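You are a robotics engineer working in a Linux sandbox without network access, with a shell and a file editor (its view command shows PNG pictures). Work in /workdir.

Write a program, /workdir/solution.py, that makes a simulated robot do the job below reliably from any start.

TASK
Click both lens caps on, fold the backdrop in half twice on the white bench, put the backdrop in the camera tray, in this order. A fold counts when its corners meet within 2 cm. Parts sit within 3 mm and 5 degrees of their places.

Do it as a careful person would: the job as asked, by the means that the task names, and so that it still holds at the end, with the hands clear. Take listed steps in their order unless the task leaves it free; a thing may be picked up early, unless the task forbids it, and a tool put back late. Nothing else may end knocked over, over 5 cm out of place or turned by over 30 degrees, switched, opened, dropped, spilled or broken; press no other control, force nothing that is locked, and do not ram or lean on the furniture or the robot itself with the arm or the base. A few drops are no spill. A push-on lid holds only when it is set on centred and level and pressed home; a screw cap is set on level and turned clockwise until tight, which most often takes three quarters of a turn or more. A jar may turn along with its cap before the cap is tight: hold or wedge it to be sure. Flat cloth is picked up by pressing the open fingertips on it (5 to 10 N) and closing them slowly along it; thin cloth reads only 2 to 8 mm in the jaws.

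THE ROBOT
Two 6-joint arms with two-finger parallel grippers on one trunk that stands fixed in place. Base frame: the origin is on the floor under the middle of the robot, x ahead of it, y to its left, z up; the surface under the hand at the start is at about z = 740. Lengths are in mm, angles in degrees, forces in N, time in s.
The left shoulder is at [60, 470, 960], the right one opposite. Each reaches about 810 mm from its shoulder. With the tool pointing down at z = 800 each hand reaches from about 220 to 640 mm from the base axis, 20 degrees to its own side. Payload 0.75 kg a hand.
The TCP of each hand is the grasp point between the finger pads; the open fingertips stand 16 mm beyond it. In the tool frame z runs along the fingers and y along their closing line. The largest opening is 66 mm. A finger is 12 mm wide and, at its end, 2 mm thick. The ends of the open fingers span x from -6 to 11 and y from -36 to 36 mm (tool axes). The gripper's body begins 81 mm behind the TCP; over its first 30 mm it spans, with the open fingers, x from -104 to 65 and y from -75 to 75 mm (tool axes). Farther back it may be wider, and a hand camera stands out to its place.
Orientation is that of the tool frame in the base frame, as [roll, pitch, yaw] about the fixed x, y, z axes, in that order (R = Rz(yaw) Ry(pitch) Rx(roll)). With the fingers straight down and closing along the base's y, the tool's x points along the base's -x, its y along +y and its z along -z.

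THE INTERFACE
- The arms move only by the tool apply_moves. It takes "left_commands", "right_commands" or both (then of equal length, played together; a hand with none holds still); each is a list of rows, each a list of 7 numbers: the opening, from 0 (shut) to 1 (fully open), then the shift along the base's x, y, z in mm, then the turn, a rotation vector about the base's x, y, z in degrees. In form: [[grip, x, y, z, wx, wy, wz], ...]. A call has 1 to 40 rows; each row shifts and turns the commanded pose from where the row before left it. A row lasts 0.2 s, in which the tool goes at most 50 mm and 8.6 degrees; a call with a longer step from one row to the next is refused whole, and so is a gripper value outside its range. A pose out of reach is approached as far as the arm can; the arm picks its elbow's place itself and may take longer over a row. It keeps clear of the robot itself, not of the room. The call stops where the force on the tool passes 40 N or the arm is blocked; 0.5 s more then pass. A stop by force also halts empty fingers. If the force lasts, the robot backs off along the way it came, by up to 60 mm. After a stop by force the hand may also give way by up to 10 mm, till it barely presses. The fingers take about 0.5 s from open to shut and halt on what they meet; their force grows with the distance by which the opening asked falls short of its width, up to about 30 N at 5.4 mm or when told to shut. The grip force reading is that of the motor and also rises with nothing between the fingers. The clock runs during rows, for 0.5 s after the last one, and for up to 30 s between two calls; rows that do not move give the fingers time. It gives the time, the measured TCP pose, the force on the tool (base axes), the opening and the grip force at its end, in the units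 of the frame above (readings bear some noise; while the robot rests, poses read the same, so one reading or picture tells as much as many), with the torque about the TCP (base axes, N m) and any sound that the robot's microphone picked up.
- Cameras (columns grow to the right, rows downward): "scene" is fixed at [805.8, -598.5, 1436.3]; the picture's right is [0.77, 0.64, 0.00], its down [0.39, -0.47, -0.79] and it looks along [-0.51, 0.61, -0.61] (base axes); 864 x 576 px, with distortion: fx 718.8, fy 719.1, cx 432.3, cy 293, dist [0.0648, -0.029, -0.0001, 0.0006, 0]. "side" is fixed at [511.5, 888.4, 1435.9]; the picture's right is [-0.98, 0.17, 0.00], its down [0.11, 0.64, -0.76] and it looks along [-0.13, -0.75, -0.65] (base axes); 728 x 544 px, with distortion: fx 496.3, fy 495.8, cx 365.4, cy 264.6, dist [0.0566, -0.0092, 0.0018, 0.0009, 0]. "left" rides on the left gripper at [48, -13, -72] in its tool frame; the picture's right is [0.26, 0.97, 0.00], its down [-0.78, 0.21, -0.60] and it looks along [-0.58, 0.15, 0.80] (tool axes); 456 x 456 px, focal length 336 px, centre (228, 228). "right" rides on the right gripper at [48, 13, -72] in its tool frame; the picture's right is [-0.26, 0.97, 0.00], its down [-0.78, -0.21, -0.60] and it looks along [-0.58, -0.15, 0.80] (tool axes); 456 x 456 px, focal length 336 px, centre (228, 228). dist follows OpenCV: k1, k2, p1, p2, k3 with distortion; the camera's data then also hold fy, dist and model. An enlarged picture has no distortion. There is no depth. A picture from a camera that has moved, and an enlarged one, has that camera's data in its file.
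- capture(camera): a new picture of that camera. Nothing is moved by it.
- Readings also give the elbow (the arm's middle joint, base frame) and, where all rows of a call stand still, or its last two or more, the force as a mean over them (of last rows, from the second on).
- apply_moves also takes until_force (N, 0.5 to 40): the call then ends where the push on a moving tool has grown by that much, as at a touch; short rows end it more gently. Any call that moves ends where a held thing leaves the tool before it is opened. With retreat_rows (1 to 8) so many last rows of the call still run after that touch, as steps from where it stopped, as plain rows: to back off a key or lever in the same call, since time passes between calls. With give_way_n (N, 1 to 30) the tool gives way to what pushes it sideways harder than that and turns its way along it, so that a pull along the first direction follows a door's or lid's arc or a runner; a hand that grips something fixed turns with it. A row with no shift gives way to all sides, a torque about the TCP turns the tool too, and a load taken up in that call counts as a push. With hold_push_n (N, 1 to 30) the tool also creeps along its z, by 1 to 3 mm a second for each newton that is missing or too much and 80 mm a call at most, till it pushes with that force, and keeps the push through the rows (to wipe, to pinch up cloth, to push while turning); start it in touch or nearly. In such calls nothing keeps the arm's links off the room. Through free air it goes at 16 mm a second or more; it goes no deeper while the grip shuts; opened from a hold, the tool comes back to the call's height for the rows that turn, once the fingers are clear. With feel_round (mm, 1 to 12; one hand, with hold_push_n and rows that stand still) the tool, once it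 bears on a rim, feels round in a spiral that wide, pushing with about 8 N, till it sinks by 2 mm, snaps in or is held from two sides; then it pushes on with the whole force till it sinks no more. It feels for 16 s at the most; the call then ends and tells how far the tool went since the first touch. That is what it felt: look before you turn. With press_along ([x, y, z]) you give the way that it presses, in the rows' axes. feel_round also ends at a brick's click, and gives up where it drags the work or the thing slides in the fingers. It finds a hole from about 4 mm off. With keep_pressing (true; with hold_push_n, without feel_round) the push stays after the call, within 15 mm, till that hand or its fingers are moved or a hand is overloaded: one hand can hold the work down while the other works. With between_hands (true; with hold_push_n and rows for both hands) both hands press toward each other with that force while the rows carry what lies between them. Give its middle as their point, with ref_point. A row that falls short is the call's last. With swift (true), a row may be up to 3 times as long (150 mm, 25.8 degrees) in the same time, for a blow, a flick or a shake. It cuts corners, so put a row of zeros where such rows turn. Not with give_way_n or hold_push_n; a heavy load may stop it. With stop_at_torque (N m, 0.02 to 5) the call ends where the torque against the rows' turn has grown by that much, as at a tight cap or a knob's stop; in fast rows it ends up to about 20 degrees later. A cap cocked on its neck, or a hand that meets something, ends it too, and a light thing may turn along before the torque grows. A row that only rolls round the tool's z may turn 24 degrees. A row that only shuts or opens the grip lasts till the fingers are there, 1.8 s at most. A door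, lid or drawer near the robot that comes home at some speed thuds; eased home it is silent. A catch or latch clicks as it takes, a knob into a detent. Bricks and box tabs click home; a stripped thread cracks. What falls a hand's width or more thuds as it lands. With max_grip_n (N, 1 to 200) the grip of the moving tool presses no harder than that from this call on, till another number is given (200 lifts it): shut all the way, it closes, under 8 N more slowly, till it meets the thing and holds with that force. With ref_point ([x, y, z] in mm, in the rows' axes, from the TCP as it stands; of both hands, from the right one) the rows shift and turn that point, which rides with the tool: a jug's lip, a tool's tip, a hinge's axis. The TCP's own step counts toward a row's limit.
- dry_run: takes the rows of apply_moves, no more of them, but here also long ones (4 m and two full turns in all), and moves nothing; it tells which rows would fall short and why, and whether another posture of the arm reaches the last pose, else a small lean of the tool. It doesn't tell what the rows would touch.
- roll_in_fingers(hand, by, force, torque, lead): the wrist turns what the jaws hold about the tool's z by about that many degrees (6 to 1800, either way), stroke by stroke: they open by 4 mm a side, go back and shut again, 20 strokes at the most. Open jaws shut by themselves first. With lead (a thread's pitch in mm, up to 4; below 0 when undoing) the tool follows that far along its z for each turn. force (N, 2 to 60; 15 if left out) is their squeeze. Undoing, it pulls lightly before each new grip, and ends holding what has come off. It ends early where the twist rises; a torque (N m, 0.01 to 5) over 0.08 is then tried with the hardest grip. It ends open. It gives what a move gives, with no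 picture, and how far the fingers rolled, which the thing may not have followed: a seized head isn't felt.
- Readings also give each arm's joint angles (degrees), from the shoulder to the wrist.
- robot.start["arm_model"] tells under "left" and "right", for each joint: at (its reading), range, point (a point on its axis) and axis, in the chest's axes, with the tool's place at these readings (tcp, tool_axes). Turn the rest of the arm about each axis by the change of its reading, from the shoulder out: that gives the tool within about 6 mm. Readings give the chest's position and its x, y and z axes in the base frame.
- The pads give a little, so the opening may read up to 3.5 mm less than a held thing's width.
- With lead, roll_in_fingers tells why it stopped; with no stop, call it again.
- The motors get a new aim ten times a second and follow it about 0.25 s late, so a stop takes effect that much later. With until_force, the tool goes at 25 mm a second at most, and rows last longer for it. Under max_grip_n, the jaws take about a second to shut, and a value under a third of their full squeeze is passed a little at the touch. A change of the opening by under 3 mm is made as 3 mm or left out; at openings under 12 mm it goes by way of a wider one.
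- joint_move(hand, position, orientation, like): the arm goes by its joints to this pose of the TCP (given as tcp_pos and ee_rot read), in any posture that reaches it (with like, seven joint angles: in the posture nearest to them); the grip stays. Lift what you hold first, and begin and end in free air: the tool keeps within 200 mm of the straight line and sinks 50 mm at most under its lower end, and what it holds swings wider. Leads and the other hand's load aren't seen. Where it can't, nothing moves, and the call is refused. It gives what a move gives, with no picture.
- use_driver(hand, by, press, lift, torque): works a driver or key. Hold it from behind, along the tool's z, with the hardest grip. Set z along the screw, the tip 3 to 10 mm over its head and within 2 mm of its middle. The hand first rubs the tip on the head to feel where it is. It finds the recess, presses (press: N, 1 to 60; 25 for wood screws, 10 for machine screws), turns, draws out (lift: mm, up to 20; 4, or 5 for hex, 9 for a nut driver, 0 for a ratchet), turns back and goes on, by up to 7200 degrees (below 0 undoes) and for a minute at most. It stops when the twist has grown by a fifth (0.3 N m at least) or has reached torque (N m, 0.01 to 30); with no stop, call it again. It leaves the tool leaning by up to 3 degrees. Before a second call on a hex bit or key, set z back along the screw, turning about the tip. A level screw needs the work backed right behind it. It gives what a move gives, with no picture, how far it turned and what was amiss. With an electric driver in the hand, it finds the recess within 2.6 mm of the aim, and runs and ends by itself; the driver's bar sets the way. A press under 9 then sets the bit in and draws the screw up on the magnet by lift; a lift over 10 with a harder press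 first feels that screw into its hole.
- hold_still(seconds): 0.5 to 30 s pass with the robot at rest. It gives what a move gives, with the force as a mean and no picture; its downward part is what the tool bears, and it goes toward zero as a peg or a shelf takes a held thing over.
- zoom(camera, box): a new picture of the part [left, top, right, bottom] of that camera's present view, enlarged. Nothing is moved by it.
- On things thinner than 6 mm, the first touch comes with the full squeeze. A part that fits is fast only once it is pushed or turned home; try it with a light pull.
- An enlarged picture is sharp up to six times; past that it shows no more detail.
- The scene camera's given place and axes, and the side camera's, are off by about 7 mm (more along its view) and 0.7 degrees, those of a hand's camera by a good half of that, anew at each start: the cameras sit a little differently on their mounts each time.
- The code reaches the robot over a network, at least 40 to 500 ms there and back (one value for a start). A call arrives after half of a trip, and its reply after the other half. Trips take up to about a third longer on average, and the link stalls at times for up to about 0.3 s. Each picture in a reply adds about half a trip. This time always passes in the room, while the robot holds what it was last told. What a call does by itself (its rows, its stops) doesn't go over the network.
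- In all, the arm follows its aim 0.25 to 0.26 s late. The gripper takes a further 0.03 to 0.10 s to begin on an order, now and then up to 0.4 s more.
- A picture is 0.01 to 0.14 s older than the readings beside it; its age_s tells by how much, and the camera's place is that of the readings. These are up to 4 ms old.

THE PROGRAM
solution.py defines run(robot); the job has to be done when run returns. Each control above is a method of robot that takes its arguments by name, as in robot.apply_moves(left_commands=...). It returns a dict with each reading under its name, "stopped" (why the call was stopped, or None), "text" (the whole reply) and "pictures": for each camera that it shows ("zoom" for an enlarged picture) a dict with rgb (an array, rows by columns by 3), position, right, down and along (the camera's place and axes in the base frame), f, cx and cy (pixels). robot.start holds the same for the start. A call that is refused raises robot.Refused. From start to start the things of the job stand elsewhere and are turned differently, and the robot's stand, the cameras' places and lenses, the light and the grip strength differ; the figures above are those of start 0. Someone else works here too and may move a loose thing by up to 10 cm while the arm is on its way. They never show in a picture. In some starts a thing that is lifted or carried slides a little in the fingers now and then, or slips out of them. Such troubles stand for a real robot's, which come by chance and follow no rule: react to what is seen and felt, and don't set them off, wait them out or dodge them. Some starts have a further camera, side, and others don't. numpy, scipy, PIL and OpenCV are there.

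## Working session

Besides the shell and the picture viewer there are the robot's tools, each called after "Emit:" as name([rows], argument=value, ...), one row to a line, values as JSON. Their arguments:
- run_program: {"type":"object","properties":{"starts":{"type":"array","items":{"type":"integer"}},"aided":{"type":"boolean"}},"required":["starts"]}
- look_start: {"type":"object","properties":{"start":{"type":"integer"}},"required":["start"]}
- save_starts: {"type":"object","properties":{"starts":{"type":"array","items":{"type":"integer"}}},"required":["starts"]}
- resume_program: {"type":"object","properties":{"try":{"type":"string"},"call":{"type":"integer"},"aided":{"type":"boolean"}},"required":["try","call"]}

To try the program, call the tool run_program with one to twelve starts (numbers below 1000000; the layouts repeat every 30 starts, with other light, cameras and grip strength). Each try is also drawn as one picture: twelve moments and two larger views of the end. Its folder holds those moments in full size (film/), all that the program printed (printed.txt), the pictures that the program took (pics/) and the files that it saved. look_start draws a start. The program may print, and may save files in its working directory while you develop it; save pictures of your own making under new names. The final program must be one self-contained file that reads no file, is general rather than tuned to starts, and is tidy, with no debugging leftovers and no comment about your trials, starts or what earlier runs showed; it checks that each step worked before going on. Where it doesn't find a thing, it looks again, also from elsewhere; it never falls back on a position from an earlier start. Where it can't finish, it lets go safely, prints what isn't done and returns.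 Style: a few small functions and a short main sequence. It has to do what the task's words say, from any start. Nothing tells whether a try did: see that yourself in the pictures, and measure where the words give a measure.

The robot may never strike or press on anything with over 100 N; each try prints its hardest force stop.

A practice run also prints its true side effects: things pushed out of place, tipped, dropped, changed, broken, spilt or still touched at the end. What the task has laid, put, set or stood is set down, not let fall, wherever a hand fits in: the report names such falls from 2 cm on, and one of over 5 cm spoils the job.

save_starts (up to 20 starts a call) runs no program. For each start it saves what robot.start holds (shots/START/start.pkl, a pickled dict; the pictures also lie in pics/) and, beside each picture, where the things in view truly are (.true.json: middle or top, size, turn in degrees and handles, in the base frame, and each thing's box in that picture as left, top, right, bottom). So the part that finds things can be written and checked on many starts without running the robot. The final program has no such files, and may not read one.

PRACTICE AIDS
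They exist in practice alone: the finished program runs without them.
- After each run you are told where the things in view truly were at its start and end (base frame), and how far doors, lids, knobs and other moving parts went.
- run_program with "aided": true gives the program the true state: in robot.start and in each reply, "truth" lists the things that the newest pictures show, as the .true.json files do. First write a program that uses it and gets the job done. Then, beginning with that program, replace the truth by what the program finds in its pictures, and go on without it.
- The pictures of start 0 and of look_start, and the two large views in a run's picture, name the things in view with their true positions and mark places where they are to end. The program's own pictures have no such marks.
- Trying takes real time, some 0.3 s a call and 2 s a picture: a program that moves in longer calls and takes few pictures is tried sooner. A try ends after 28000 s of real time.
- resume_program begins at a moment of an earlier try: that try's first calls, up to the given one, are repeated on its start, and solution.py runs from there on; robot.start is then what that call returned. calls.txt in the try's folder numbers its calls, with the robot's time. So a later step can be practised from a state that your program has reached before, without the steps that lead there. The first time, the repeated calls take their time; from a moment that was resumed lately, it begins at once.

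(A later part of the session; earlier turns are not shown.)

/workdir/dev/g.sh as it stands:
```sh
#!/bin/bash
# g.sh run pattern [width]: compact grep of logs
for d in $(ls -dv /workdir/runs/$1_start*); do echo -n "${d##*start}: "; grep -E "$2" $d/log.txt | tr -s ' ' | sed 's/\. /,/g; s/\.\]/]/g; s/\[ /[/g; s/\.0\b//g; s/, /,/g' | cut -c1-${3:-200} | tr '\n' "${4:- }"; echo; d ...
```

Emit:
run_program(starts=[135,75,114,134,141,142,143,144,145,146,147,148], aided=true)

```text
start 135: the program ran to its end; ended at 247 s after 193 calls; force stops 0; side effects: none; picture: runs/068_start135/film.png
truly, at the start (base frame, mm): lens cap middle [468.0, -151.0, 747.0], turned -68.0 degrees; lens cap middle [386.0, -282.0, 747.0], turned -95.0 degrees; backdrop middle [495.0, 29.0, 751.0], its own corners [[350.0, 154.0, 741.0], [403.0, -125.0, 741.0], [639.0, -96.0, 741.0], [592.0, 188.0, 741.0]], 53% lying open; white bench top [595.0, 470.0, 740.0], turned -90.0 degrees; backdrop tray top [465.0, 405.0, 744.0], turned -90.0 degrees; camera tray middle [465.0, 405.0, 757.0], turned -90.0 degrees
truly, at the end (base frame, mm): lens cap middle [529.0, -290.0, 821.0], turned -9.0 degrees; lens cap middle [461.0, -290.0, 821.0], turned -100.0 degrees; backdrop middle [460.0, 395.0, 750.0], its own corners [[538.0, 308.0, 750.0], [537.0, 301.0, 746.0], [540.0, 300.0, 748.0], [542.0, 308.0, 748.0]], 27% lying open; white bench top [595.0, 470.0, 740.0], turned -90.0 degrees; backdrop tray top [465.0, 405.0, 744.0], turned -90.0 degrees; camera tray middle [465.0, 405.0, 757.0], turned -90.0 degrees; stack tube middle [525.0, 610.0, 790.0], turned -90.0 degrees; test slug middle [395.0, 640.0, 752.0], turned -90.0 degrees; test slug middle [375.0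, 720.0, 752.0], turned -90.0 degrees; tube bridge middle [515.0, 710.0, 763.0], turned -95.0 degrees; filter bowl middle [575.0, -630.0, 790.0], turned -90.0 degrees

start 75: the program ran to its end; ended at 297 s after 189 calls; force stops 0; side effects: none; picture: runs/068_start75/film.png
truly, at the start (base frame, mm): lens cap middle [468.0, -151.0, 747.0], turned -68.0 degrees; lens cap middle [386.0, -282.0, 747.0], turned -95.0 degrees; backdrop middle [495.0, 29.0, 751.0], its own corners [[350.0, 154.0, 741.0], [403.0, -125.0, 741.0], [639.0, -96.0, 741.0], [592.0, 188.0, 741.0]], 53% lying open; white bench top [595.0, 470.0, 740.0], turned -90.0 degrees; backdrop tray top [465.0, 405.0, 744.0], turned -90.0 degrees; camera tray middle [465.0, 405.0, 757.0], turned -90.0 degrees
truly, at the end (base frame, mm): lens cap middle [529.0, -290.0, 821.0], turned -9.0 degrees; lens cap middle [461.0, -290.0, 821.0], turned -96.0 degrees; backdrop middle [452.0, 398.0, 749.0], its own corners [[521.0, 300.0, 750.0], [528.0, 301.0, 746.0], [528.0, 301.0, 747.0], [527.0, 304.0, 749.0]], 26% lying open; white bench top [595.0, 470.0, 740.0], turned -90.0 degrees; backdrop tray top [465.0, 405.0, 744.0], turned -90.0 degrees; camera tray middle [465.0, 405.0, 757.0], turned -90.0 degrees; stack tube middle [525.0, 610.0, 790.0], turned -90.0 degrees; test slug middle [395.0, 640.0, 752.0], turned -90.0 degrees; test slug middle [375.0, 720.0, 752.0], turned -90.0 degrees; tube bridge middle [515.0, 710.0, 763.0], turned -95.0 degrees; filter bowl middle [575.0, -630.0, 790.0], turned -90.0 degrees

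start 114: the program ran to its end; ended at 240 s after 201 calls; force stops 0; side effects: none; picture: runs/068_start114/film.png
truly, at the start (base frame, mm): lens cap middle [410.0, -165.0, 747.0], turned -57.0 degrees; lens cap middle [333.0, -223.0, 747.0], turned -97.0 degrees; backdrop middle [495.0, 29.0, 751.0], its own corners [[350.0, 154.0, 741.0], [403.0, -125.0, 741.0], [639.0, -96.0, 741.0], [592.0, 188.0, 741.0]], 53% lying open; white bench top [595.0, 470.0, 740.0], turned -90.0 degrees; backdrop tray top [465.0, 405.0, 744.0], turned -90.0 degrees; camera tray middle [465.0, 405.0, 757.0], turned -90.0 degrees
truly, at the end (base frame, mm): lens cap middle [529.0, -290.0, 821.0], turned -118.0 degrees; lens cap middle [461.0, -290.0, 821.0], turned -91.0 degrees; backdrop middle [458.0, 398.0, 749.0], its own corners [[527.0, 304.0, 750.0], [537.0, 303.0, 746.0], [537.0, 301.0, 748.0], [534.0, 306.0, 750.0]], 27% lying open; white bench top [595.0, 470.0, 740.0], turned -90.0 degrees; backdrop tray top [465.0, 405.0, 744.0], turned -90.0 degrees; camera tray middle [465.0, 405.0, 757.0], turned -90.0 degrees; stack tube middle [525.0, 610.0, 790.0], turned -90.0 degrees; test slug middle [395.0, 640.0, 752.0], turned -90.0 degrees; tube bridge middle [515.0, 710.0, 763.0], turned -95.0 degrees; test slug middle [375.0, 720.0, 752.0], turned -90.0 degrees; filter bowl middle [575.0, -630.0, 790.0], turned -90.0 degrees

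start 134: the program ran to its end; ended at 273 s after 188 calls; force stops 0; side effects: none; picture: runs/068_start134/film.png
truly, at the start (base frame, mm): lens cap middle [351.0, -218.0, 747.0], turned -53.0 degrees; lens cap middle [399.0, -361.0, 747.0], turned -82.0 degrees; backdrop middle [495.0, 29.0, 751.0], its own corners [[350.0, 154.0, 741.0], [403.0, -125.0, 741.0], [639.0, -96.0, 741.0], [592.0, 188.0, 741.0]], 53% lying open; white bench top [595.0, 470.0, 740.0], turned -90.0 degrees; backdrop tray top [465.0, 405.0, 744.0], turned -90.0 degrees
truly, at the end (base frame, mm): lens cap middle [529.0, -290.0, 821.0], turned -54.0 degrees; lens cap middle [461.0, -290.0, 821.0], turned -92.0 degrees; backdrop middle [459.0, 395.0, 749.0], its own corners [[527.0, 300.0, 750.0], [541.0, 302.0, 747.0], [540.0, 300.0, 748.0], [536.0, 304.0, 749.0]], 27% lying open; white bench top [595.0, 470.0, 740.0], turned -90.0 degrees; backdrop tray top [465.0, 405.0, 744.0], turned -90.0 degrees; camera tray middle [465.0, 405.0, 757.0], turned -90.0 degrees; stack tube middle [525.0, 610.0, 790.0], turned -90.0 degrees; test slug middle [395.0, 640.0, 752.0], turned -90.0 degrees; test slug middle [375.0, 720.0, 752.0], turned -90.0 degrees; tube bridge middle [515.0, 710.0, 763.0], turned -95.0 degrees; filter bowl middle [575.0, -630.0, 790.0], turned -90.0 degrees

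start 141: the program ran to its end; ended at 281 s after 195 calls; force stops 0; side effects: none; picture: runs/068_start141/film.png
truly, at the start (base frame, mm): lens cap middle [489.0, -148.0, 747.0], turned -97.0 degrees; lens cap middle [358.0, -327.0, 747.0], turned -76.0 degrees; backdrop middle [495.0, 29.0, 751.0], its own corners [[350.0, 154.0, 741.0], [403.0, -125.0, 741.0], [639.0, -96.0, 741.0], [592.0, 188.0, 741.0]], 53% lying open; white bench top [595.0, 470.0, 740.0], turned -90.0 degrees; backdrop tray top [465.0, 405.0, 744.0], turned -90.0 degrees; camera tray middle [465.0, 405.0, 757.0], turned -90.0 degrees
truly, at the end (base frame, mm): lens cap middle [529.0, -290.0, 821.0], turned -36.0 degrees; lens cap middle [461.0, -290.0, 821.0], turned -76.0 degrees; backdrop middle [463.0, 378.0, 749.0], its own corners [[517.0, 283.0, 762.0], [527.0, 279.0, 765.0], [525.0, 279.0, 767.0], [522.0, 284.0, 760.0]], 26% lying open; white bench top [595.0, 470.0, 740.0], turned -90.0 degrees; backdrop tray top [465.0, 405.0, 744.0], turned -90.0 degrees; camera tray middle [465.0, 405.0, 757.0], turned -90.0 degrees; stack tube middle [525.0, 610.0, 790.0], turned -90.0 degrees; test slug middle [395.0, 640.0, 752.0], turned -90.0 degrees

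start 142: the program ran to its end; ended at 271 s after 187 calls; force stops 0; side effects: none; picture: runs/068_start142/film.png
truly, at the start (base frame, mm): lens cap middle [366.0, -177.0, 747.0], turned -69.0 degrees; lens cap middle [370.0, -307.0, 747.0], turned -67.0 degrees; backdrop middle [495.0, 29.0, 751.0], its own corners [[350.0, 154.0, 741.0], [403.0, -125.0, 741.0], [639.0, -96.0, 741.0], [592.0, 188.0, 741.0]], 53% lying open; white bench top [595.0, 470.0, 740.0], turned -90.0 degrees; backdrop tray top [465.0, 405.0, 744.0], turned -90.0 degrees
truly, at the end (base frame, mm): lens cap middle [529.0, -290.0, 821.0], turned -78.0 degrees; lens cap middle [461.0, -290.0, 821.0], turned -67.0 degrees; backdrop middle [461.0, 395.0, 749.0], its own corners [[539.0, 310.0, 750.0], [545.0, 307.0, 745.0], [546.0, 304.0, 747.0], [548.0, 310.0, 748.0]], 27% lying open; white bench top [595.0, 470.0, 740.0], turned -90.0 degrees; backdrop tray top [465.0, 405.0, 744.0], turned -90.0 degrees; camera tray middle [465.0, 405.0, 757.0], turned -90.0 degrees; stack tube middle [525.0, 610.0, 790.0], turned -90.0 degrees; test slug middle [395.0, 640.0, 752.0], turned -90.0 degrees; test slug middle [375.0, 720.0, 752.0], turned -90.0 degrees; tube bridge middle [515.0, 710.0, 763.0], turned -95.0 degrees; filter bowl middle [575.0, -630.0, 790.0], turned -90.0 degrees

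start 143: the program ran to its end; ended at 246 s after 188 calls; force stops 0; side effects: none; picture: runs/068_start143/film.png
truly, at the start (base frame, mm): lens cap middle [377.0, -188.0, 747.0], turned -100.0 degrees; lens cap middle [295.0, -289.0, 747.0], turned -64.0 degrees; backdrop middle [495.0, 29.0, 751.0], its own corners [[350.0, 154.0, 741.0], [403.0, -125.0, 741.0], [639.0, -96.0, 741.0], [592.0, 188.0, 741.0]], 53% lying open; white bench top [595.0, 470.0, 740.0], turned -90.0 degrees; backdrop tray top [465.0, 405.0, 744.0], turned -90.0 degrees; camera tray middle [465.0, 405.0, 757.0], turned -90.0 degrees
truly, at the end (base frame, mm): lens cap middle [461.0, -290.0, 821.0], turned -100.0 degrees; lens cap middle [529.0, -290.0, 821.0], turned -64.0 degrees; backdrop middle [460.0, 406.0, 749.0], its own corners [[532.0, 309.0, 749.0], [534.0, 310.0, 746.0], [535.0, 309.0, 747.0], [539.0, 315.0, 748.0]], 26% lying open; white bench top [595.0, 470.0, 740.0], turned -90.0 degrees; backdrop tray top [465.0, 405.0, 744.0], turned -90.0 degrees; camera tray middle [465.0, 405.0, 757.0], turned -90.0 degrees; stack tube middle [525.0, 610.0, 790.0], turned -90.0 degrees; test slug middle [395.0, 640.0, 752.0], turned -90.0 degrees; test slug middle [375.0, 720.0, 752.0], turned -90.0 degrees; tube bridge middle [515.0, 710.0, 763.0], turned -95.0 degrees

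start 144: the program ran to its end; ended at 304 s after 190 calls; force stops 0; side effects: none; picture: runs/068_start144/film.png
truly, at the start (base frame, mm): lens cap middle [410.0, -165.0, 747.0], turned -57.0 degrees; lens cap middle [333.0, -223.0, 747.0], turned -97.0 degrees; backdrop middle [495.0, 29.0, 751.0], its own corners [[350.0, 154.0, 741.0], [403.0, -125.0, 741.0], [639.0, -96.0, 741.0], [592.0, 188.0, 741.0]], 53% lying open; white bench top [595.0, 470.0, 740.0], turned -90.0 degrees; backdrop tray top [465.0, 405.0, 744.0], turned -90.0 degrees; camera tray middle [465.0, 405.0, 757.0], turned -90.0 degrees
truly, at the end (base frame, mm): lens cap middle [529.0, -290.0, 821.0], turned -118.0 degrees; lens cap middle [461.0, -290.0, 821.0], turned -97.0 degrees; backdrop middle [459.0, 393.0, 750.0], its own corners [[534.0, 301.0, 750.0], [534.0, 298.0, 745.0], [537.0, 298.0, 747.0], [536.0, 301.0, 749.0]], 27% lying open; white bench top [595.0, 470.0, 740.0], turned -90.0 degrees; backdrop tray top [465.0, 405.0, 744.0], turned -90.0 degrees; camera tray middle [465.0, 405.0, 757.0], turned -90.0 degrees; stack tube middle [525.0, 610.0, 790.0], turned -90.0 degrees; test slug middle [395.0, 640.0, 752.0], turned -90.0 degrees; tube bridge middle [515.0, 710.0, 763.0], turned -95.0 degrees; test slug middle [375.0, 720.0, 752.0], turned -90.0 degrees; filter bowl middle [575.0, -630.0, 790.0], turned -90.0 degrees

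start 145: the program ran to its end; ended at 263 s after 186 calls; force stops 0; side effects: none; picture: runs/068_start145/film.png
truly, at the start (base frame, mm): lens cap middle [425.0, -196.0, 747.0], turned -76.0 degrees; lens cap middle [329.0, -273.0, 747.0], turned -108.0 degrees; backdrop middle [495.0, 29.0, 751.0], its own corners [[350.0, 154.0, 741.0], [403.0, -125.0, 741.0], [639.0, -96.0, 741.0], [592.0, 188.0, 741.0]], 53% lying open; white bench top [595.0, 470.0, 740.0], turned -90.0 degrees; backdrop tray top [465.0, 405.0, 744.0], turned -90.0 degrees; camera tray middle [465.0, 405.0, 757.0], turned -90.0 degrees
truly, at the end (base frame, mm): lens cap middle [461.0, -290.0, 821.0], turned -46.0 degrees; lens cap middle [529.0, -290.0, 821.0], turned -108.0 degrees; backdrop middle [455.0, 393.0, 749.0], its own corners [[529.0, 301.0, 750.0], [534.0, 297.0, 746.0], [534.0, 296.0, 747.0], [532.0, 300.0, 749.0]], 27% lying open; white bench top [595.0, 470.0, 740.0], turned -90.0 degrees; backdrop tray top [465.0, 405.0, 744.0], turned -90.0 degrees; camera tray middle [465.0, 405.0, 757.0], turned -90.0 degrees; stack tube middle [525.0, 610.0, 790.0], turned -90.0 degrees; test slug middle [395.0, 640.0, 752.0], turned -90.0 degrees; test slug middle [375.0, 720.0, 752.0], turned -90.0 degrees; tube bridge middle [515.0, 710.0, 763.0], turned -95.0 degrees; filter bowl middle [575.0, -630.0, 790.0], turned -90.0 degrees

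start 146: the program ran to its end; ended at 224 s after 186 calls; force stops 0; side effects: none; picture: runs/068_start146/film.png
truly, at the start (base frame, mm): lens cap middle [374.0, -193.0, 747.0], turned -104.0 degrees; lens cap middle [318.0, -276.0, 747.0], turned -72.0 degrees; backdrop middle [495.0, 29.0, 751.0], its own corners [[350.0, 154.0, 741.0], [403.0, -125.0, 741.0], [639.0, -96.0, 741.0], [592.0, 188.0, 741.0]], 53% lying open; white bench top [595.0, 470.0, 740.0], turned -90.0 degrees; backdrop tray top [465.0, 405.0, 744.0], turned -90.0 degrees; camera tray middle [465.0, 405.0, 757.0], turned -90.0 degrees
truly, at the end (base frame, mm): lens cap middle [461.0, -290.0, 821.0], turned -103.0 degrees; lens cap middle [529.0, -290.0, 821.0], turned -77.0 degrees; backdrop middle [455.0, 393.0, 750.0], its own corners [[528.0, 302.0, 750.0], [536.0, 302.0, 746.0], [534.0, 299.0, 748.0], [534.0, 305.0, 749.0]], 27% lying open; white bench top [595.0, 470.0, 740.0], turned -90.0 degrees; backdrop tray top [465.0, 405.0, 744.0], turned -90.0 degrees; camera tray middle [465.0, 405.0, 757.0], turned -90.0 degrees; stack tube middle [525.0, 610.0, 790.0], turned -90.0 degrees; test slug middle [395.0, 640.0, 752.0], turned -90.0 degrees; test slug middle [375.0, 720.0, 752.0], turned -90.0 degrees; tube bridge middle [515.0, 710.0, 763.0], turned -95.0 degrees; filter bowl middle [575.0, -630.0, 790.0], turned -90.0 degrees

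start 147: the program ran to its end; ended at 228 s after 186 calls; force stops 0; side effects: none; picture: runs/068_start147/film.png
truly, at the start (base frame, mm): lens cap middle [375.0, -175.0, 747.0], turned -75.0 degrees; lens cap middle [371.0, -284.0, 747.0], turned -104.0 degrees; backdrop middle [495.0, 29.0, 751.0], its own corners [[350.0, 154.0, 741.0], [403.0, -125.0, 741.0], [639.0, -96.0, 741.0], [592.0, 188.0, 741.0]], 53% lying open; white bench top [595.0, 470.0, 740.0], turned -90.0 degrees; backdrop tray top [465.0, 405.0, 744.0], turned -90.0 degrees; camera tray middle [465.0, 405.0, 757.0], turned -90.0 degrees
truly, at the end (base frame, mm): lens cap middle [529.0, -290.0, 821.0], turned -85.0 degrees; lens cap middle [461.0, -290.0, 821.0], turned -104.0 degrees; backdrop middle [449.0, 399.0, 749.0], its own corners [[523.0, 305.0, 749.0], [525.0, 306.0, 745.0], [528.0, 306.0, 747.0], [529.0, 309.0, 748.0]], 26% lying open; white bench top [595.0, 470.0, 740.0], turned -90.0 degrees; backdrop tray top [465.0, 405.0, 744.0], turned -90.0 degrees; camera tray middle [465.0, 405.0, 757.0], turned -90.0 degrees; stack tube middle [525.0, 610.0, 790.0], turned -90.0 degrees; test slug middle [395.0, 640.0, 752.0], turned -90.0 degrees; tube bridge middle [515.0, 710.0, 763.0], turned -95.0 degrees; test slug middle [375.0, 720.0, 752.0], turned -90.0 degrees; filter bowl middle [575.0, -630.0, 790.0], turned -90.0 degrees

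start 148: the program ran to its end; ended at 263 s after 185 calls; force stops 0; side effects: none; picture: runs/068_start148/film.png
truly, at the start (base frame, mm): lens cap middle [503.0, -205.0, 747.0], turned -91.0 degrees; lens cap middle [356.0, -198.0, 747.0], turned -123.0 degrees; backdrop middle [495.0, 29.0, 751.0], its own corners [[350.0, 154.0, 741.0], [403.0, -125.0, 741.0], [639.0, -96.0, 741.0], [592.0, 188.0, 741.0]], 53% lying open; white bench top [595.0, 470.0, 740.0], turned -90.0 degrees; backdrop tray top [465.0, 405.0, 744.0], turned -90.0 degrees; camera tray middle [465.0, 405.0, 757.0], turned -90.0 degrees
truly, at the end (base frame, mm): lens cap middle [461.0, -290.0, 821.0], turned -11.0 degrees; lens cap middle [529.0, -290.0, 821.0], turned -123.0 degrees; backdrop middle [452.0, 398.0, 750.0], its own corners [[532.0, 308.0, 749.0], [526.0, 305.0, 746.0], [525.0, 302.0, 748.0], [540.0, 312.0, 745.0]], 27% lying open; white bench top [595.0, 470.0, 740.0], turned -90.0 degrees; backdrop tray top [465.0, 405.0, 744.0], turned -90.0 degrees; camera tray middle [465.0, 405.0, 757.0], turned -90.0 degrees; stack tube middle [525.0, 610.0, 790.0], turned -90.0 degrees; test slug middle [395.0, 640.0, 752.0], turned -90.0 degrees; tube bridge middle [515.0, 710.0, 763.0], turned -95.0 degrees; test slug middle [375.0, 720.0, 752.0], turned -90.0 degrees; filter bowl middle [575.0, -630.0, 790.0], turned -90.0 degrees
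```

```bash
cd /workdir; cp dev/sol.py dev/sol_068.py; dev/g.sh 068 '^REP (folded|end)|TROUBLE' 110; cat solution.py
```

```text
75: REP folded 14 [[-9,-8],[-1,2],[1,-2],[2,1]] at [563,-179,743] REP end 8 [[-7,-1],[0,0],[0,0],[-1,3]] at [528,301,747] 
114: REP folded 9 [[-5,-3],[-1,3],[1,-3],[2,-1]] at [561,-187,743] REP end 11 [[-10,2],[0,1],[0,-1],[-3,4]] at [537,301,748] 
134: REP folded 21 [[-13,-11],[-1,3],[1,-3],[3,1]] at [569,-178,743] REP end 14 [[-14,-1],[0,1],[0,-1],[-4,3]] at [540,300,748] 
135: REP folded 7 [[0,0],[-2,2],[2,-2],[5,4]] at [555,-186,744] REP end 9 [[0,8],[-2,0],[2,0],[4,8]] at [540,300,748] 
141: REP folded 20 [[-8,-15],[1,3],[-1,-3],[4,-1]] at [564,-170,742] REP end 11 [[-9,4],[1,0],[-1,0],[-4,5]] at [525,279,767] TROUBLE putting the backdrop in the tray the backdrop does not lie inside the tray 
142: REP folded 13 [[-7,-6],[-1,3],[1,-3],[3,1]] at [556,-179,743] REP end 10 [[-6,4],[0,2],[0,-2],[2,4]] at [546,304,747] 
143: REP folded 19 [[-7,-12],[0,4],[0,-4],[6,2]] at [553,-189,742] REP end 9 [[-2,0],[0,0],[0,0],[4,6]] at [535,309,747] 
144: REP folded 6 [[-1,-3],[-1,2],[1,-2],[4,1]] at [559,-173,743] REP end 6 [[-2,3],[-2,0],[2,0],[0,3]] at [537,298,747] 
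145: REP folded 13 [[-5,-8],[0,3],[0,-3],[1,0]] at [571,-174,742] REP end 8 [[-5,4],[0,0],[0,0],[-2,4]] at [534,296,747] 
146: REP folded 12 [[-5,-6],[0,4],[0,-4],[2,-1]] at [568,-175,743] REP end 9 [[-7,2],[1,2],[-1,-2],[-1,4]] at [534,299,748] 
147: REP folded 12 [[-7,-7],[-1,2],[1,-2],[2,1]] at [559,-184,743] REP end 7 [[-4,-1],[-2,0],[2,0],[2,3]] at [528,306,747] 
148: REP folded 17 [[7,-5],[0,3],[0,-3],[16,2]] at [564,-179,743] REP end 18 [[6,4],[0,2],[0,-2],[14,8]] at [525,302,748] 
import sys; sys.path.insert(0,'/workdir/dev')
from wrap import *
def run(robot): full(robot)
```

```bash
cd /workdir; sed -n 1,470p dev/sol.py
```

```text
"""Cap the stereo camera's lenses, fold the backdrop twice and lay it in the camera tray.

Lengths are in mm, angles in degrees. A pose is (place of the fingertips, tool axes).
"""
from collections import namedtuple
from dataclasses import dataclass, replace

import cv2
import numpy as np
from scipy import ndimage
from scipy.optimize import least_squares
from scipy.spatial.transform import Rotation

HANDS = ("left", "right")
CAMERAS = HANDS + ("scene",)
SIGN = {"left": 1.0, "right": -1.0}
UP = np.array([0.0, 0.0, 1.0])
BENCH = 740.0
CLOTH = BENCH + 1.0
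OPENING = 66.0
TIP = np.array([3.0, 0.0, 16.0])            # middle of the fingertips in the tool frame
WRIST, REACH = 216.0, 570.0                 # fingertips to wrist, and wrist to shoulder at the most
TIP_CORNER = np.array([8.0, 33.0, 16.0])    # the corner of an open fingertip that its camera sees

Pose = namedtuple("Pose", "p R")
Corner = namedtuple("Corner", "p out")


class Trouble(Exception):
    """A step that could not be finished."""


# ---------------------------------------------------------------- geometry

def norm(v):
    return np.linalg.norm(v, axis=-1)


def unit(v):
    return np.asarray(v, float) / norm(v)[..., None]


def rot(degrees):
    return cv2.Rodrigues(np.radians(np.asarray(degrees, float)))[0]


def rotvec(R):
    return Rotation.from_matrix(R).as_rotvec(degrees=True)


def at(xy, z):
    return np.array([xy[0], xy[1], z], float)


def bearing(v):
    return np.degrees(np.arctan2(v[1], v[0]))


def heading(yaw):
    return rot(yaw * UP)[:, 0]


def down(yaw=0.0, lean=0.0):
    """Fingers down, the camera looking toward yaw, the tips leaning that way."""
    return rot(yaw * UP) @ rot([0, -lean, 0]) @ np.diag([-1.0, 1.0, -1.0])


# ---------------------------------------------------------------- robot and cameras

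@dataclass
class View:
    """A white-balanced picture with its camera's pose and what that pose hangs on."""
    camera: str
    rgb: np.ndarray
    origin: np.ndarray
    axes: np.ndarray
    f: float
    centre: np.ndarray
    mount: Pose
    twists: np.ndarray

    def corrected(self, errors):
        """errors: six joint offsets, then the camera's turn and shift on its mount."""
        turn, shift = np.split(self.twists @ errors[:6], 2)
        p, R = self.mount
        return replace(self, origin=p + shift + rot(turn) @ (self.origin - p + R @ errors[9:]),
                       axes=self.axes @ (rot(turn) @ rot(R @ errors[6:9])).T)

    def project(self, points):
        q = (np.asarray(points) - self.origin) @ self.axes.T
        return self.centre + self.f * q[..., :2] / np.maximum(q[..., 2:], 1.0)

    def onto(self, pixels, z):
        """Where the pixels' rays meet the level z."""
        q = (np.asarray(pixels, float) - self.centre) / self.f
        rays = q @ self.axes[:2] + self.axes[2]
        return self.origin + rays * (z - self.origin[2]) / np.minimum(rays[..., 2:], -1e-3)


class Arm:
    """One arm's last readings and the TCP pose that it was last told to take."""

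    def __init__(self, hand, start):
        self.hand, self.model = hand, start["arm_model"][hand]
        self.chest = Pose(np.array(start["chest position"]), np.array(start["chest axes"]).T)
        self.shoulder = self.chest.p + self.chest.R @ self.model["point"][1]
        self.read(start)
        self.aim, self.opening = self.tcp, OPENING

    def read(self, reply):
        value = lambda name: np.array(reply[f"{self.hand}_{name}"], float)
        self.tcp = Pose(value("tcp_pos"), Rotation.from_euler("xyz", value("ee_rot"), degrees=True).as_matrix())
        self.force, self.width, self.joints = value("force"), float(value("width")), value("joint angles")
        (p, R), twists = self.chest, []
        for angle, zero, axis, point in zip(self.joints, *map(self.model.get, ("at", "axis", "point"))):
            if any(axis):
                axis, point = R @ axis, p + R @ point
                twists.append(np.r_[axis, np.radians(np.cross(axis, self.tcp.p - point))])
                Q = rot(axis * (angle - zero))
                p, R = point + Q @ (p - point), Q @ R
        self.twists = np.array(twists).T


class Rig:
    """The robot, with poses and pictures corrected by the calibration."""

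    def __init__(self, robot):
        self.robot = robot
        self.arms = {hand: Arm(hand, robot.start) for hand in HANDS}
        self.errors = {camera: np.zeros(12) for camera in CAMERAS}
        self.white, self.size, self.fingers = {}, {}, {}
        for camera, picture in robot.start["pictures"].items():
            level = picture["rgb"].min(axis=2)
            self.white[camera] = np.median(picture["rgb"][level >= np.percentile(level, 80)], axis=0)
            self.size[camera] = np.array(level.shape[::-1])

    def pose(self, hand):
        arm = self.arms[hand]
        turn, shift = np.split(arm.twists @ self.errors[hand][:6], 2)
        R = rot(turn) @ arm.tcp.R
        return Pose(arm.tcp.p + shift + R @ TIP, R)

    def reaches(self, hand, p, R):
        return norm(p - WRIST * R[:, 2] - self.arms[hand].shoulder) < REACH

    def leaned(self, hand, p, R):
        """The pose with the least lean, away from the shoulder, at which the arm reaches p."""
        axis = unit(np.cross(p - self.arms[hand].shoulder, UP))
        turns = (rot(axis * lean) @ R for lean in range(0, 60, 2))
        return Pose(p, next((Q for Q in turns if self.reaches(hand, p, Q)), R))

    def raw_view(self, camera, box=None):
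        box = np.r_[0, 0, self.size[camera]] if box is None else box
        shot = self.robot.zoom(camera=camera, box=[int(v) for v in box])["pictures"]["zoom"]
        arm = self.arms.get(camera)
        rgb = cv2.GaussianBlur((shot["rgb"] / self.white[camera]).astype(np.float32), (0, 0), 1.0)
        return View(camera, rgb, np.array(shot["position"]), np.array([shot[k] for k in ("right", "down", "along")]),
                    shot["f"], np.array([shot["cx"], shot["cy"]]) - 0.5,
                    arm.tcp if arm else Pose(np.array(shot["position"]), np.eye(3)),
                    arm.twists if arm else np.zeros((6, 6)))

    def view(self, camera, box=None):
        return self.raw_view(camera, box).corrected(self.errors[camera])

    def box(self, view, point, radius):
        """The part of a whole view that shows a ball round the point."""
        half = max(view.f * radius / norm(point - view.origin), self.size[view.camera].min() / 12)
        half = min(half, self.size[view.camera].min() / 2)
        middle = np.clip(view.project(point), half, self.size[view.camera] - half)
        return np.r_[middle - half, middle + half]

    def play(self, rows, **options):
        """Run rows {hand: [[opening, shift, turn], ...]}; false if the robot stopped them."""
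        for first in range(0, len(next(iter(rows.values()))), 40):
            part = {hand: np.array(r[first:first + 40], float) for hand, r in rows.items()}
            self.reply = self.robot.apply_moves(**options, **{
                f"{hand}_commands": (r / np.r_[OPENING, np.ones(6)]).tolist() for hand, r in part.items()})
            cut = self.reply["stopped"] or "out of reach" in self.reply["text"]
            for hand, arm in self.arms.items():
                arm.read(self.reply)
                for row in part.get(hand, []):
                    arm.opening, arm.aim = row[0], arm.tcp if cut else Pose(arm.aim.p + row[1:4], rot(row[4:]) @ arm.aim.R)
            if cut:
                return False
        return True

    def move(self, goals, speed=150.0, opening=None, onward=False, **options):
        """Take hands through poses {hand: pose or list}. onward keeps the aim's lead over the tool."""
        legs = {}
        for hand, poses in goals.items():
            arm, now = self.arms[hand], self.pose(hand)
            base = arm.aim if onward else arm.tcp
            aims = [arm.aim] + [Pose(base.p + (g.p - g.R @ TIP) - (now.p - now.R @ TIP), base.R @ now.R.T @ g.R)
                                for g in (poses if isinstance(poses, list) else [poses])]
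            legs[hand] = np.array([np.r_[b.p - a.p, rotvec(b.R @ a.R.T)] for a, b in zip(aims, aims[1:])])
        counts = np.max([np.maximum(norm(leg[:, :3]) / (0.2 * speed), norm(leg[:, 3:]) / 8.0)
                         for leg in legs.values()], axis=0).astype(int) + 1
        return self.play({hand: [np.r_[self.arms[hand].opening if opening is None else opening, step]
                                 for step in np.repeat(leg / counts[:, None], counts, axis=0)]
                          for hand, leg in legs.items()}, **options)

    def settle(self, goals, within=1.5, tries=3):
        """Take up what the soft joints lag behind the goals."""
        for _ in range(tries):
            off = {hand: goal for hand, goal in goals.items()
                   if max(norm(goal.p - self.pose(hand).p), 2 * norm(rotvec(goal.R @ self.pose(hand).R.T))) > within}
            if not off:
                break
            self.move(off, onward=True)

    def swing(self, hand, goal, wrist):
        """Go to a pose by the joints, with the three wrist joints near these angles."""
        arm, now = self.arms[hand], self.pose(hand)
        like = np.r_[arm.joints[:4], wrist]
        arm.aim = Pose(arm.tcp.p + (goal.p - goal.R @ TIP) - (now.p - now.R @ TIP), arm.tcp.R @ now.R.T @ goal.R)
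        self.reply = self.robot.joint_move(hand=hand, position=arm.aim.p.tolist(), like=like.tolist(),
                                           orientation=Rotation.from_matrix(arm.aim.R).as_euler("xyz", degrees=True).tolist())
        arm.read(self.reply)

    def shift(self, shifts, speed=60.0):
        """Shift the aims {hand: vector}."""
        count = int(max(norm(s) for s in shifts.values()) / (0.2 * speed)) + 1
        return self.play({hand: [np.r_[self.arms[hand].opening, s / count, 0, 0, 0]] * count
                          for hand, s in shifts.items()})

    def grip(self, hands, opening, rows=1):
        return self.play({hand: [np.r_[o, np.zeros(6)] for o in np.linspace(self.arms[hand].opening, opening, rows + 1)[1:]]
                          for hand in hands})


# ---------------------------------------------------------------- seeing

def green(view):
    r, g, b = np.moveaxis(view.rgb, 2, 0)
    return (g - np.maximum((r + b) / 2, np.maximum(r, b) - 0.05)) / (g + 0.05) > 0.125


def hidden(view):
    """Pixels beside the fingers, other dark things wider than a hem's shadow, or the picture's border."""
    mask = ndimage.binary_opening((view.rgb[..., 1] < 0.33) & ~green(view), iterations=max(2, round(view.f / 200)))
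    return ndimage.binary_dilation(mask, iterations=4, border_value=1)


def contours(mask):
    found = cv2.findContours(mask.astype(np.uint8), cv2.RETR_EXTERNAL, cv2.CHAIN_APPROX_NONE)[0]
    return [c[:, 0] for c in found if len(c) > 20]


def area(points):
    return cv2.contourArea(np.float32(points[:, :2]))


def in_reach(point):
    return 200 < point[0] < 800 and abs(point[1]) < 650


def cloth_outline(views, z=CLOTH):
    """The outline of the largest green patch on the bench, pieced together from the views."""
    plan, origin = np.zeros((1600, 1000), np.uint8), np.array([0, -800])
    for view in views:
        for points in (view.onto(c, z) for c in contours(green(view))):
            if in_reach(points.mean(axis=0)):
                cv2.fillPoly(plan, [np.int32(np.round(points[:, :2] - origin))], 1)
    outline = max((c for c in contours(plan) if area(c) > 8000), key=area, default=None)
    return None if outline is None else np.c_[outline + origin, np.full(len(outline), z)]


def outer_corners(outline):
    """The four points of an outline that reach farthest along its diagonals, anticlockwise."""
    yaw = (cv2.minAreaRect(np.float32(outline[:, :2]))[2] + 45) % 90 - 45
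    ways = [heading(yaw + turn) for turn in (135, 225, 315, 45)]
    return [Corner(outline[np.argmax(outline @ way)], way) for way in ways]


def find_corner(view, guess, radius=50.0, edge=22.0):
    """The cloth corner near a guess, as the crossing of its two edges; None unless plainly seen."""
    best, covered = None, hidden(view)
    for pixels in contours(green(view)):
        points = view.onto(pixels, guess.p[2])
        reach = np.where(norm(points - guess.p) < radius, points @ guess.out, -np.inf)
        if np.isfinite(reach.max()) and (best is None or reach.max() > best[0]):
            best = reach.max(), np.roll(points, -reach.argmax(), axis=0), np.roll(pixels, -reach.argmax(), axis=0)
    if best is None:
        return None
    _, points, pixels = best
    lines, seen = [], ~covered[pixels[:, 1], pixels[:, 0]]
    for run, clear in ((points, seen), (points[::-1], seen[::-1])):
        far = norm(run - points[0])
        end = np.argmax((far > edge) | ~clear)
        part = run[:end][far[:end] > 3]
        if len(part) < 4 or far[end] < 0.6 * edge:
            return None
        middle = part.mean(axis=0)
        way = np.linalg.svd(part - middle, full_matrices=False)[2][0]
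        lines.append((middle, way * np.sign(way @ (middle - points[0]))))
    (a, u), (b, v) = lines
    if abs(u @ v) > 0.65:
        return None
    point = a + u * np.cross(b - a, v)[2] / np.cross(u, v)[2]
    return Corner(point, -unit(u + v)) if norm(point - points[0]) < 6 else None


def finger_pixels(views):
    """A hand camera's pixels that are dark in every view."""
    return ndimage.binary_opening(np.max([v.rgb[..., 1] + green(v) for v in views], axis=0) < 0.5)


def fingertips(view, fingers):
    """The corners of the open fingertips, as (point, pixel)."""
    labels, found = ndimage.label(fingers)[0], []
    for side in (-1, 1):
        corner = TIP_CORNER * [1, side, 1]
        points = view.mount.p + np.array([corner, corner + [1, -0.8 * side, 0], corner + [0, 8 * side, -25]]) @ view.mount.R.T
        pixel, beyond, shank = view.project(points)
        spots = np.argwhere(labels > 0)[:, ::-1]
        finger = labels[tuple(spots[norm(spots - shank).argmin()][::-1])]
        spots = np.argwhere(labels == finger)[:, ::-1]
        spots, way = spots[norm(spots - pixel) < 70], unit(beyond - pixel)
        reach = spots @ way
        found.append((points[0], spots[reach > reach.max() - 1].mean(axis=0) + 1.5 * way))
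    return found


# ---------------------------------------------------------------- calibration

# Where the hands look at the cloth from: back and aside of its middle, height, inward yaw.
SURVEY = ((130, 170, 300, 45), (40, 240, 240, 85), (170, 170, 200, 15), (30, 150, 130, 10))


def adjust(sights, tips, marks):
    """Fit every camera's errors and the marks' places to sights (view, mark number, pixel)."""
    spread = np.r_[np.tile(np.r_[0.8, 0.8, 0.8, 1.8, 1.8, 1.8, [0.35] * 3, [6.0] * 3], 2),
                   [1.0] * 6, [0.6] * 3, [7.0] * 3, np.tile([40.0, 40.0, 0.7], len(marks))]

    def unpack(x):
        x = x * spread
        return dict(zip(CAMERAS, x[:36].reshape(3, 12))), marks + x[36:].reshape(-1, 3)

    def misfit(x):
        errors, places = unpack(x)
        gaps = [(v.corrected(errors[v.camera]).project(places[i]) - pixel) * 500 / v.f for v, i, pixel in sights]
        gaps += [v.corrected(np.r_[np.zeros(6), errors[v.camera][6:]]).project(p) - pixel for v, p, pixel in tips]
        return np.concatenate([g / (1 + g @ g / 9) ** 0.25 for g in gaps] + [x])

    fit = least_squares(misfit, np.zeros(len(spread)), max_nfev=40)
    return unpack(fit.x) + (norm(fit.fun[:-len(spread)].reshape(-1, 2)),)


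def match_marks(rig, views, tips, corners):
    """Correct the cameras by the corners that the views share; true if they then agree."""
    for radius in (70, 25):
        sights = []
        for raw in views:
            view = raw.corrected(rig.errors[raw.camera])
            found = [find_corner(view, corner, radius) for corner in corners]
            sights += [(raw, i, view.project(c.p)) for i, c in enumerate(found) if c]
        rig.errors, places, gaps = adjust(sights, tips, np.array([at(c.p, CLOTH) for c in corners]))
        corners = [Corner(p, c.out) for p, c in zip(places, corners)]
    return np.median(gaps) < 1.5 and all(sum(v.camera == hand for v, _, _ in sights) >= 5 for hand in HANDS)


def calibrate(rig):
    """Find the arms' and cameras' errors from the cloth's corners, seen from several sides."""
    whole = rig.raw_view("scene")
    outline = cloth_outline([whole])
    for _ in range(3):
        if outline is None:
            outline = np.array([c.p for c in cloth_corners(rig)])
        middle = outline.mean(axis=0)
        views = [rig.raw_view("scene", rig.box(whole, middle, 1.1 * norm(outline - middle).max()))]
        seen = cloth_outline(views)
        corners = [find_corner(views[0], c) or c for c in outer_corners(outline if seen is None else seen)]
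        for back, aside, height, yaw in SURVEY:
            rig.move({h: Pose(middle + [-back, SIGN[h] * aside, height], down(-SIGN[h] * yaw)) for h in HANDS}, 220, OPENING)
            rig.grip(HANDS, OPENING)
            views += [rig.raw_view(hand) for hand in HANDS]
        tips = []
        for hand in HANDS:
            own = [view for view in views if view.camera == hand]
            rig.fingers[hand] = finger_pixels(own)
            tips += [(own[0], *tip) for tip in fingertips(own[0], rig.fingers[hand])]
        if match_marks(rig, views, tips, corners):
            return
        outline = None
    raise Trouble("the cameras' views of the backdrop do not agree")


# ---------------------------------------------------------------- lens caps

CAP_RADIUS, CAP_HEIGHT = 20.3, 15.0
GLASS_RADIUS, GLASS = 13.5, BENCH + 86.0


def red(view):
    r, g, b = np.moveaxis(view.rgb, 2, 0)
    return (r - np.maximum(g, b)) / (r + 0.05) > 0.17


def blue(view):
    r, g, b = np.moveaxis(view.rgb, 2, 0)
    return (b - r) / (b + 0.08) > 0.24


def fit_round(view, pixels, radius, height, top, play):
    """The middle of the top of an upright round thing with this outline; its top lies about play off top."""
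    if len(pixels) < 15:
        return None
    pixels = pixels[::len(pixels) // 100 + 1]
    guess = view.onto(pixels, top).mean(axis=0)
    grain = 0.3 + norm(guess - view.origin) / view.f

    def misfit(x):
        a, b = (view.onto(pixels, z)[:, :2] - x[:2] for z in (x[2], x[2] - height))
        share = np.clip(np.sum(a * (a - b), axis=1) / norm(a - b) ** 2, 0, 1)
        gaps = (norm(a + share[:, None] * (b - a)) - x[3]) / grain
        return np.r_[gaps / (1 + gaps ** 2) ** 0.25, (x[2] - top) / play, (x[3] - radius) / grain * 2]

    fit = least_squares(misfit, np.r_[guess, radius], max_nfev=30)
    good = view.onto(pixels, fit.x[2])[abs(fit.fun[:-2]) < 1]
    fits = len(good) > 0.7 * len(pixels) and area(good) > radius ** 2 and norm(fit.fun[-2:]) < 4
    return fit.x[:3] if fits and in_reach(fit.x) else None


def find_caps(view, top=BENCH + CAP_HEIGHT, play=2.0):
    clear = ~ndimage.binary_dilation((view.rgb[..., 0] < 0.4) & ~red(view), iterations=3, border_value=1)
    found = [fit_round(view, c[clear[c[:, 1], c[:, 0]]], CAP_RADIUS, CAP_HEIGHT, top, play) for c in contours(red(view))]
    return [p for p in found if p is not None]


def find_lenses(view, play=2.0):
    found = [fit_round(view, c, GLASS_RADIUS, 0.1, GLASS, play) for c in contours(blue(view))]
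    return [p for p in found if p is not None]


def nearest(points, guess, within):
    return min((p for p in points if norm((p - guess)[:2]) < within), key=lambda p: norm(p - guess), default=None)


def cap_grip(rig, hand, cap, low, tall):
    """The hand's yaw and lean, in reach, that keep it farthest from the low and the tall things round a cap."""
    def room(grip):
        yaw, lean = grip
        ahead, aside = heading(yaw)[:2], heading(yaw + 90)[:2]
        tips = cap[:2] + np.outer([-36, -25, 25, 36], aside)
        bulk = cap[:2] - 1.5 * lean * ahead + np.r_[np.outer([-65, -35, 35, 65], aside), np.outer([-45, -80], ahead)]
        gaps = [norm(p[:2] - tips).min() - 6 for p in low] + [norm(p[:2] - bulk).min() - 45 for p in tall]
        return min(gaps + [25]) - 0.05 * abs(yaw) - 2 * lean

    grips = [(yaw, lean) for yaw in range(-90, 91, 10) for lean in range(0, 31, 3)
             if rig.reaches(hand, at(cap, GLASS + 20), down(yaw, lean))]
    if not grips:
        raise Trouble("a lens cap is out of reach")
    return max(grips, key=room)


def close_up(rig, hand, point, radius):
    return rig.view(hand, rig.box(rig.view(hand), point, radius))


def lower(rig, goals, heights, speed=30.0):
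    """Come down over the goals in stages: joints that keep their direction keep their lag, so it can be taken up."""
    for stage, height in enumerate(heights):
        rig.move({hand: Pose(g.p + height * UP, g.R) for hand, g in goals.items()}, speed, onward=stage > 0)


def rise(rig, hands, z, speed=100.0):
    rig.move({h: Pose(at(rig.pose(h).p, max(z, rig.pose(h).p[2])), rig.pose(h).R) for h in hands}, speed)


def release(rig, hand, opening):
```

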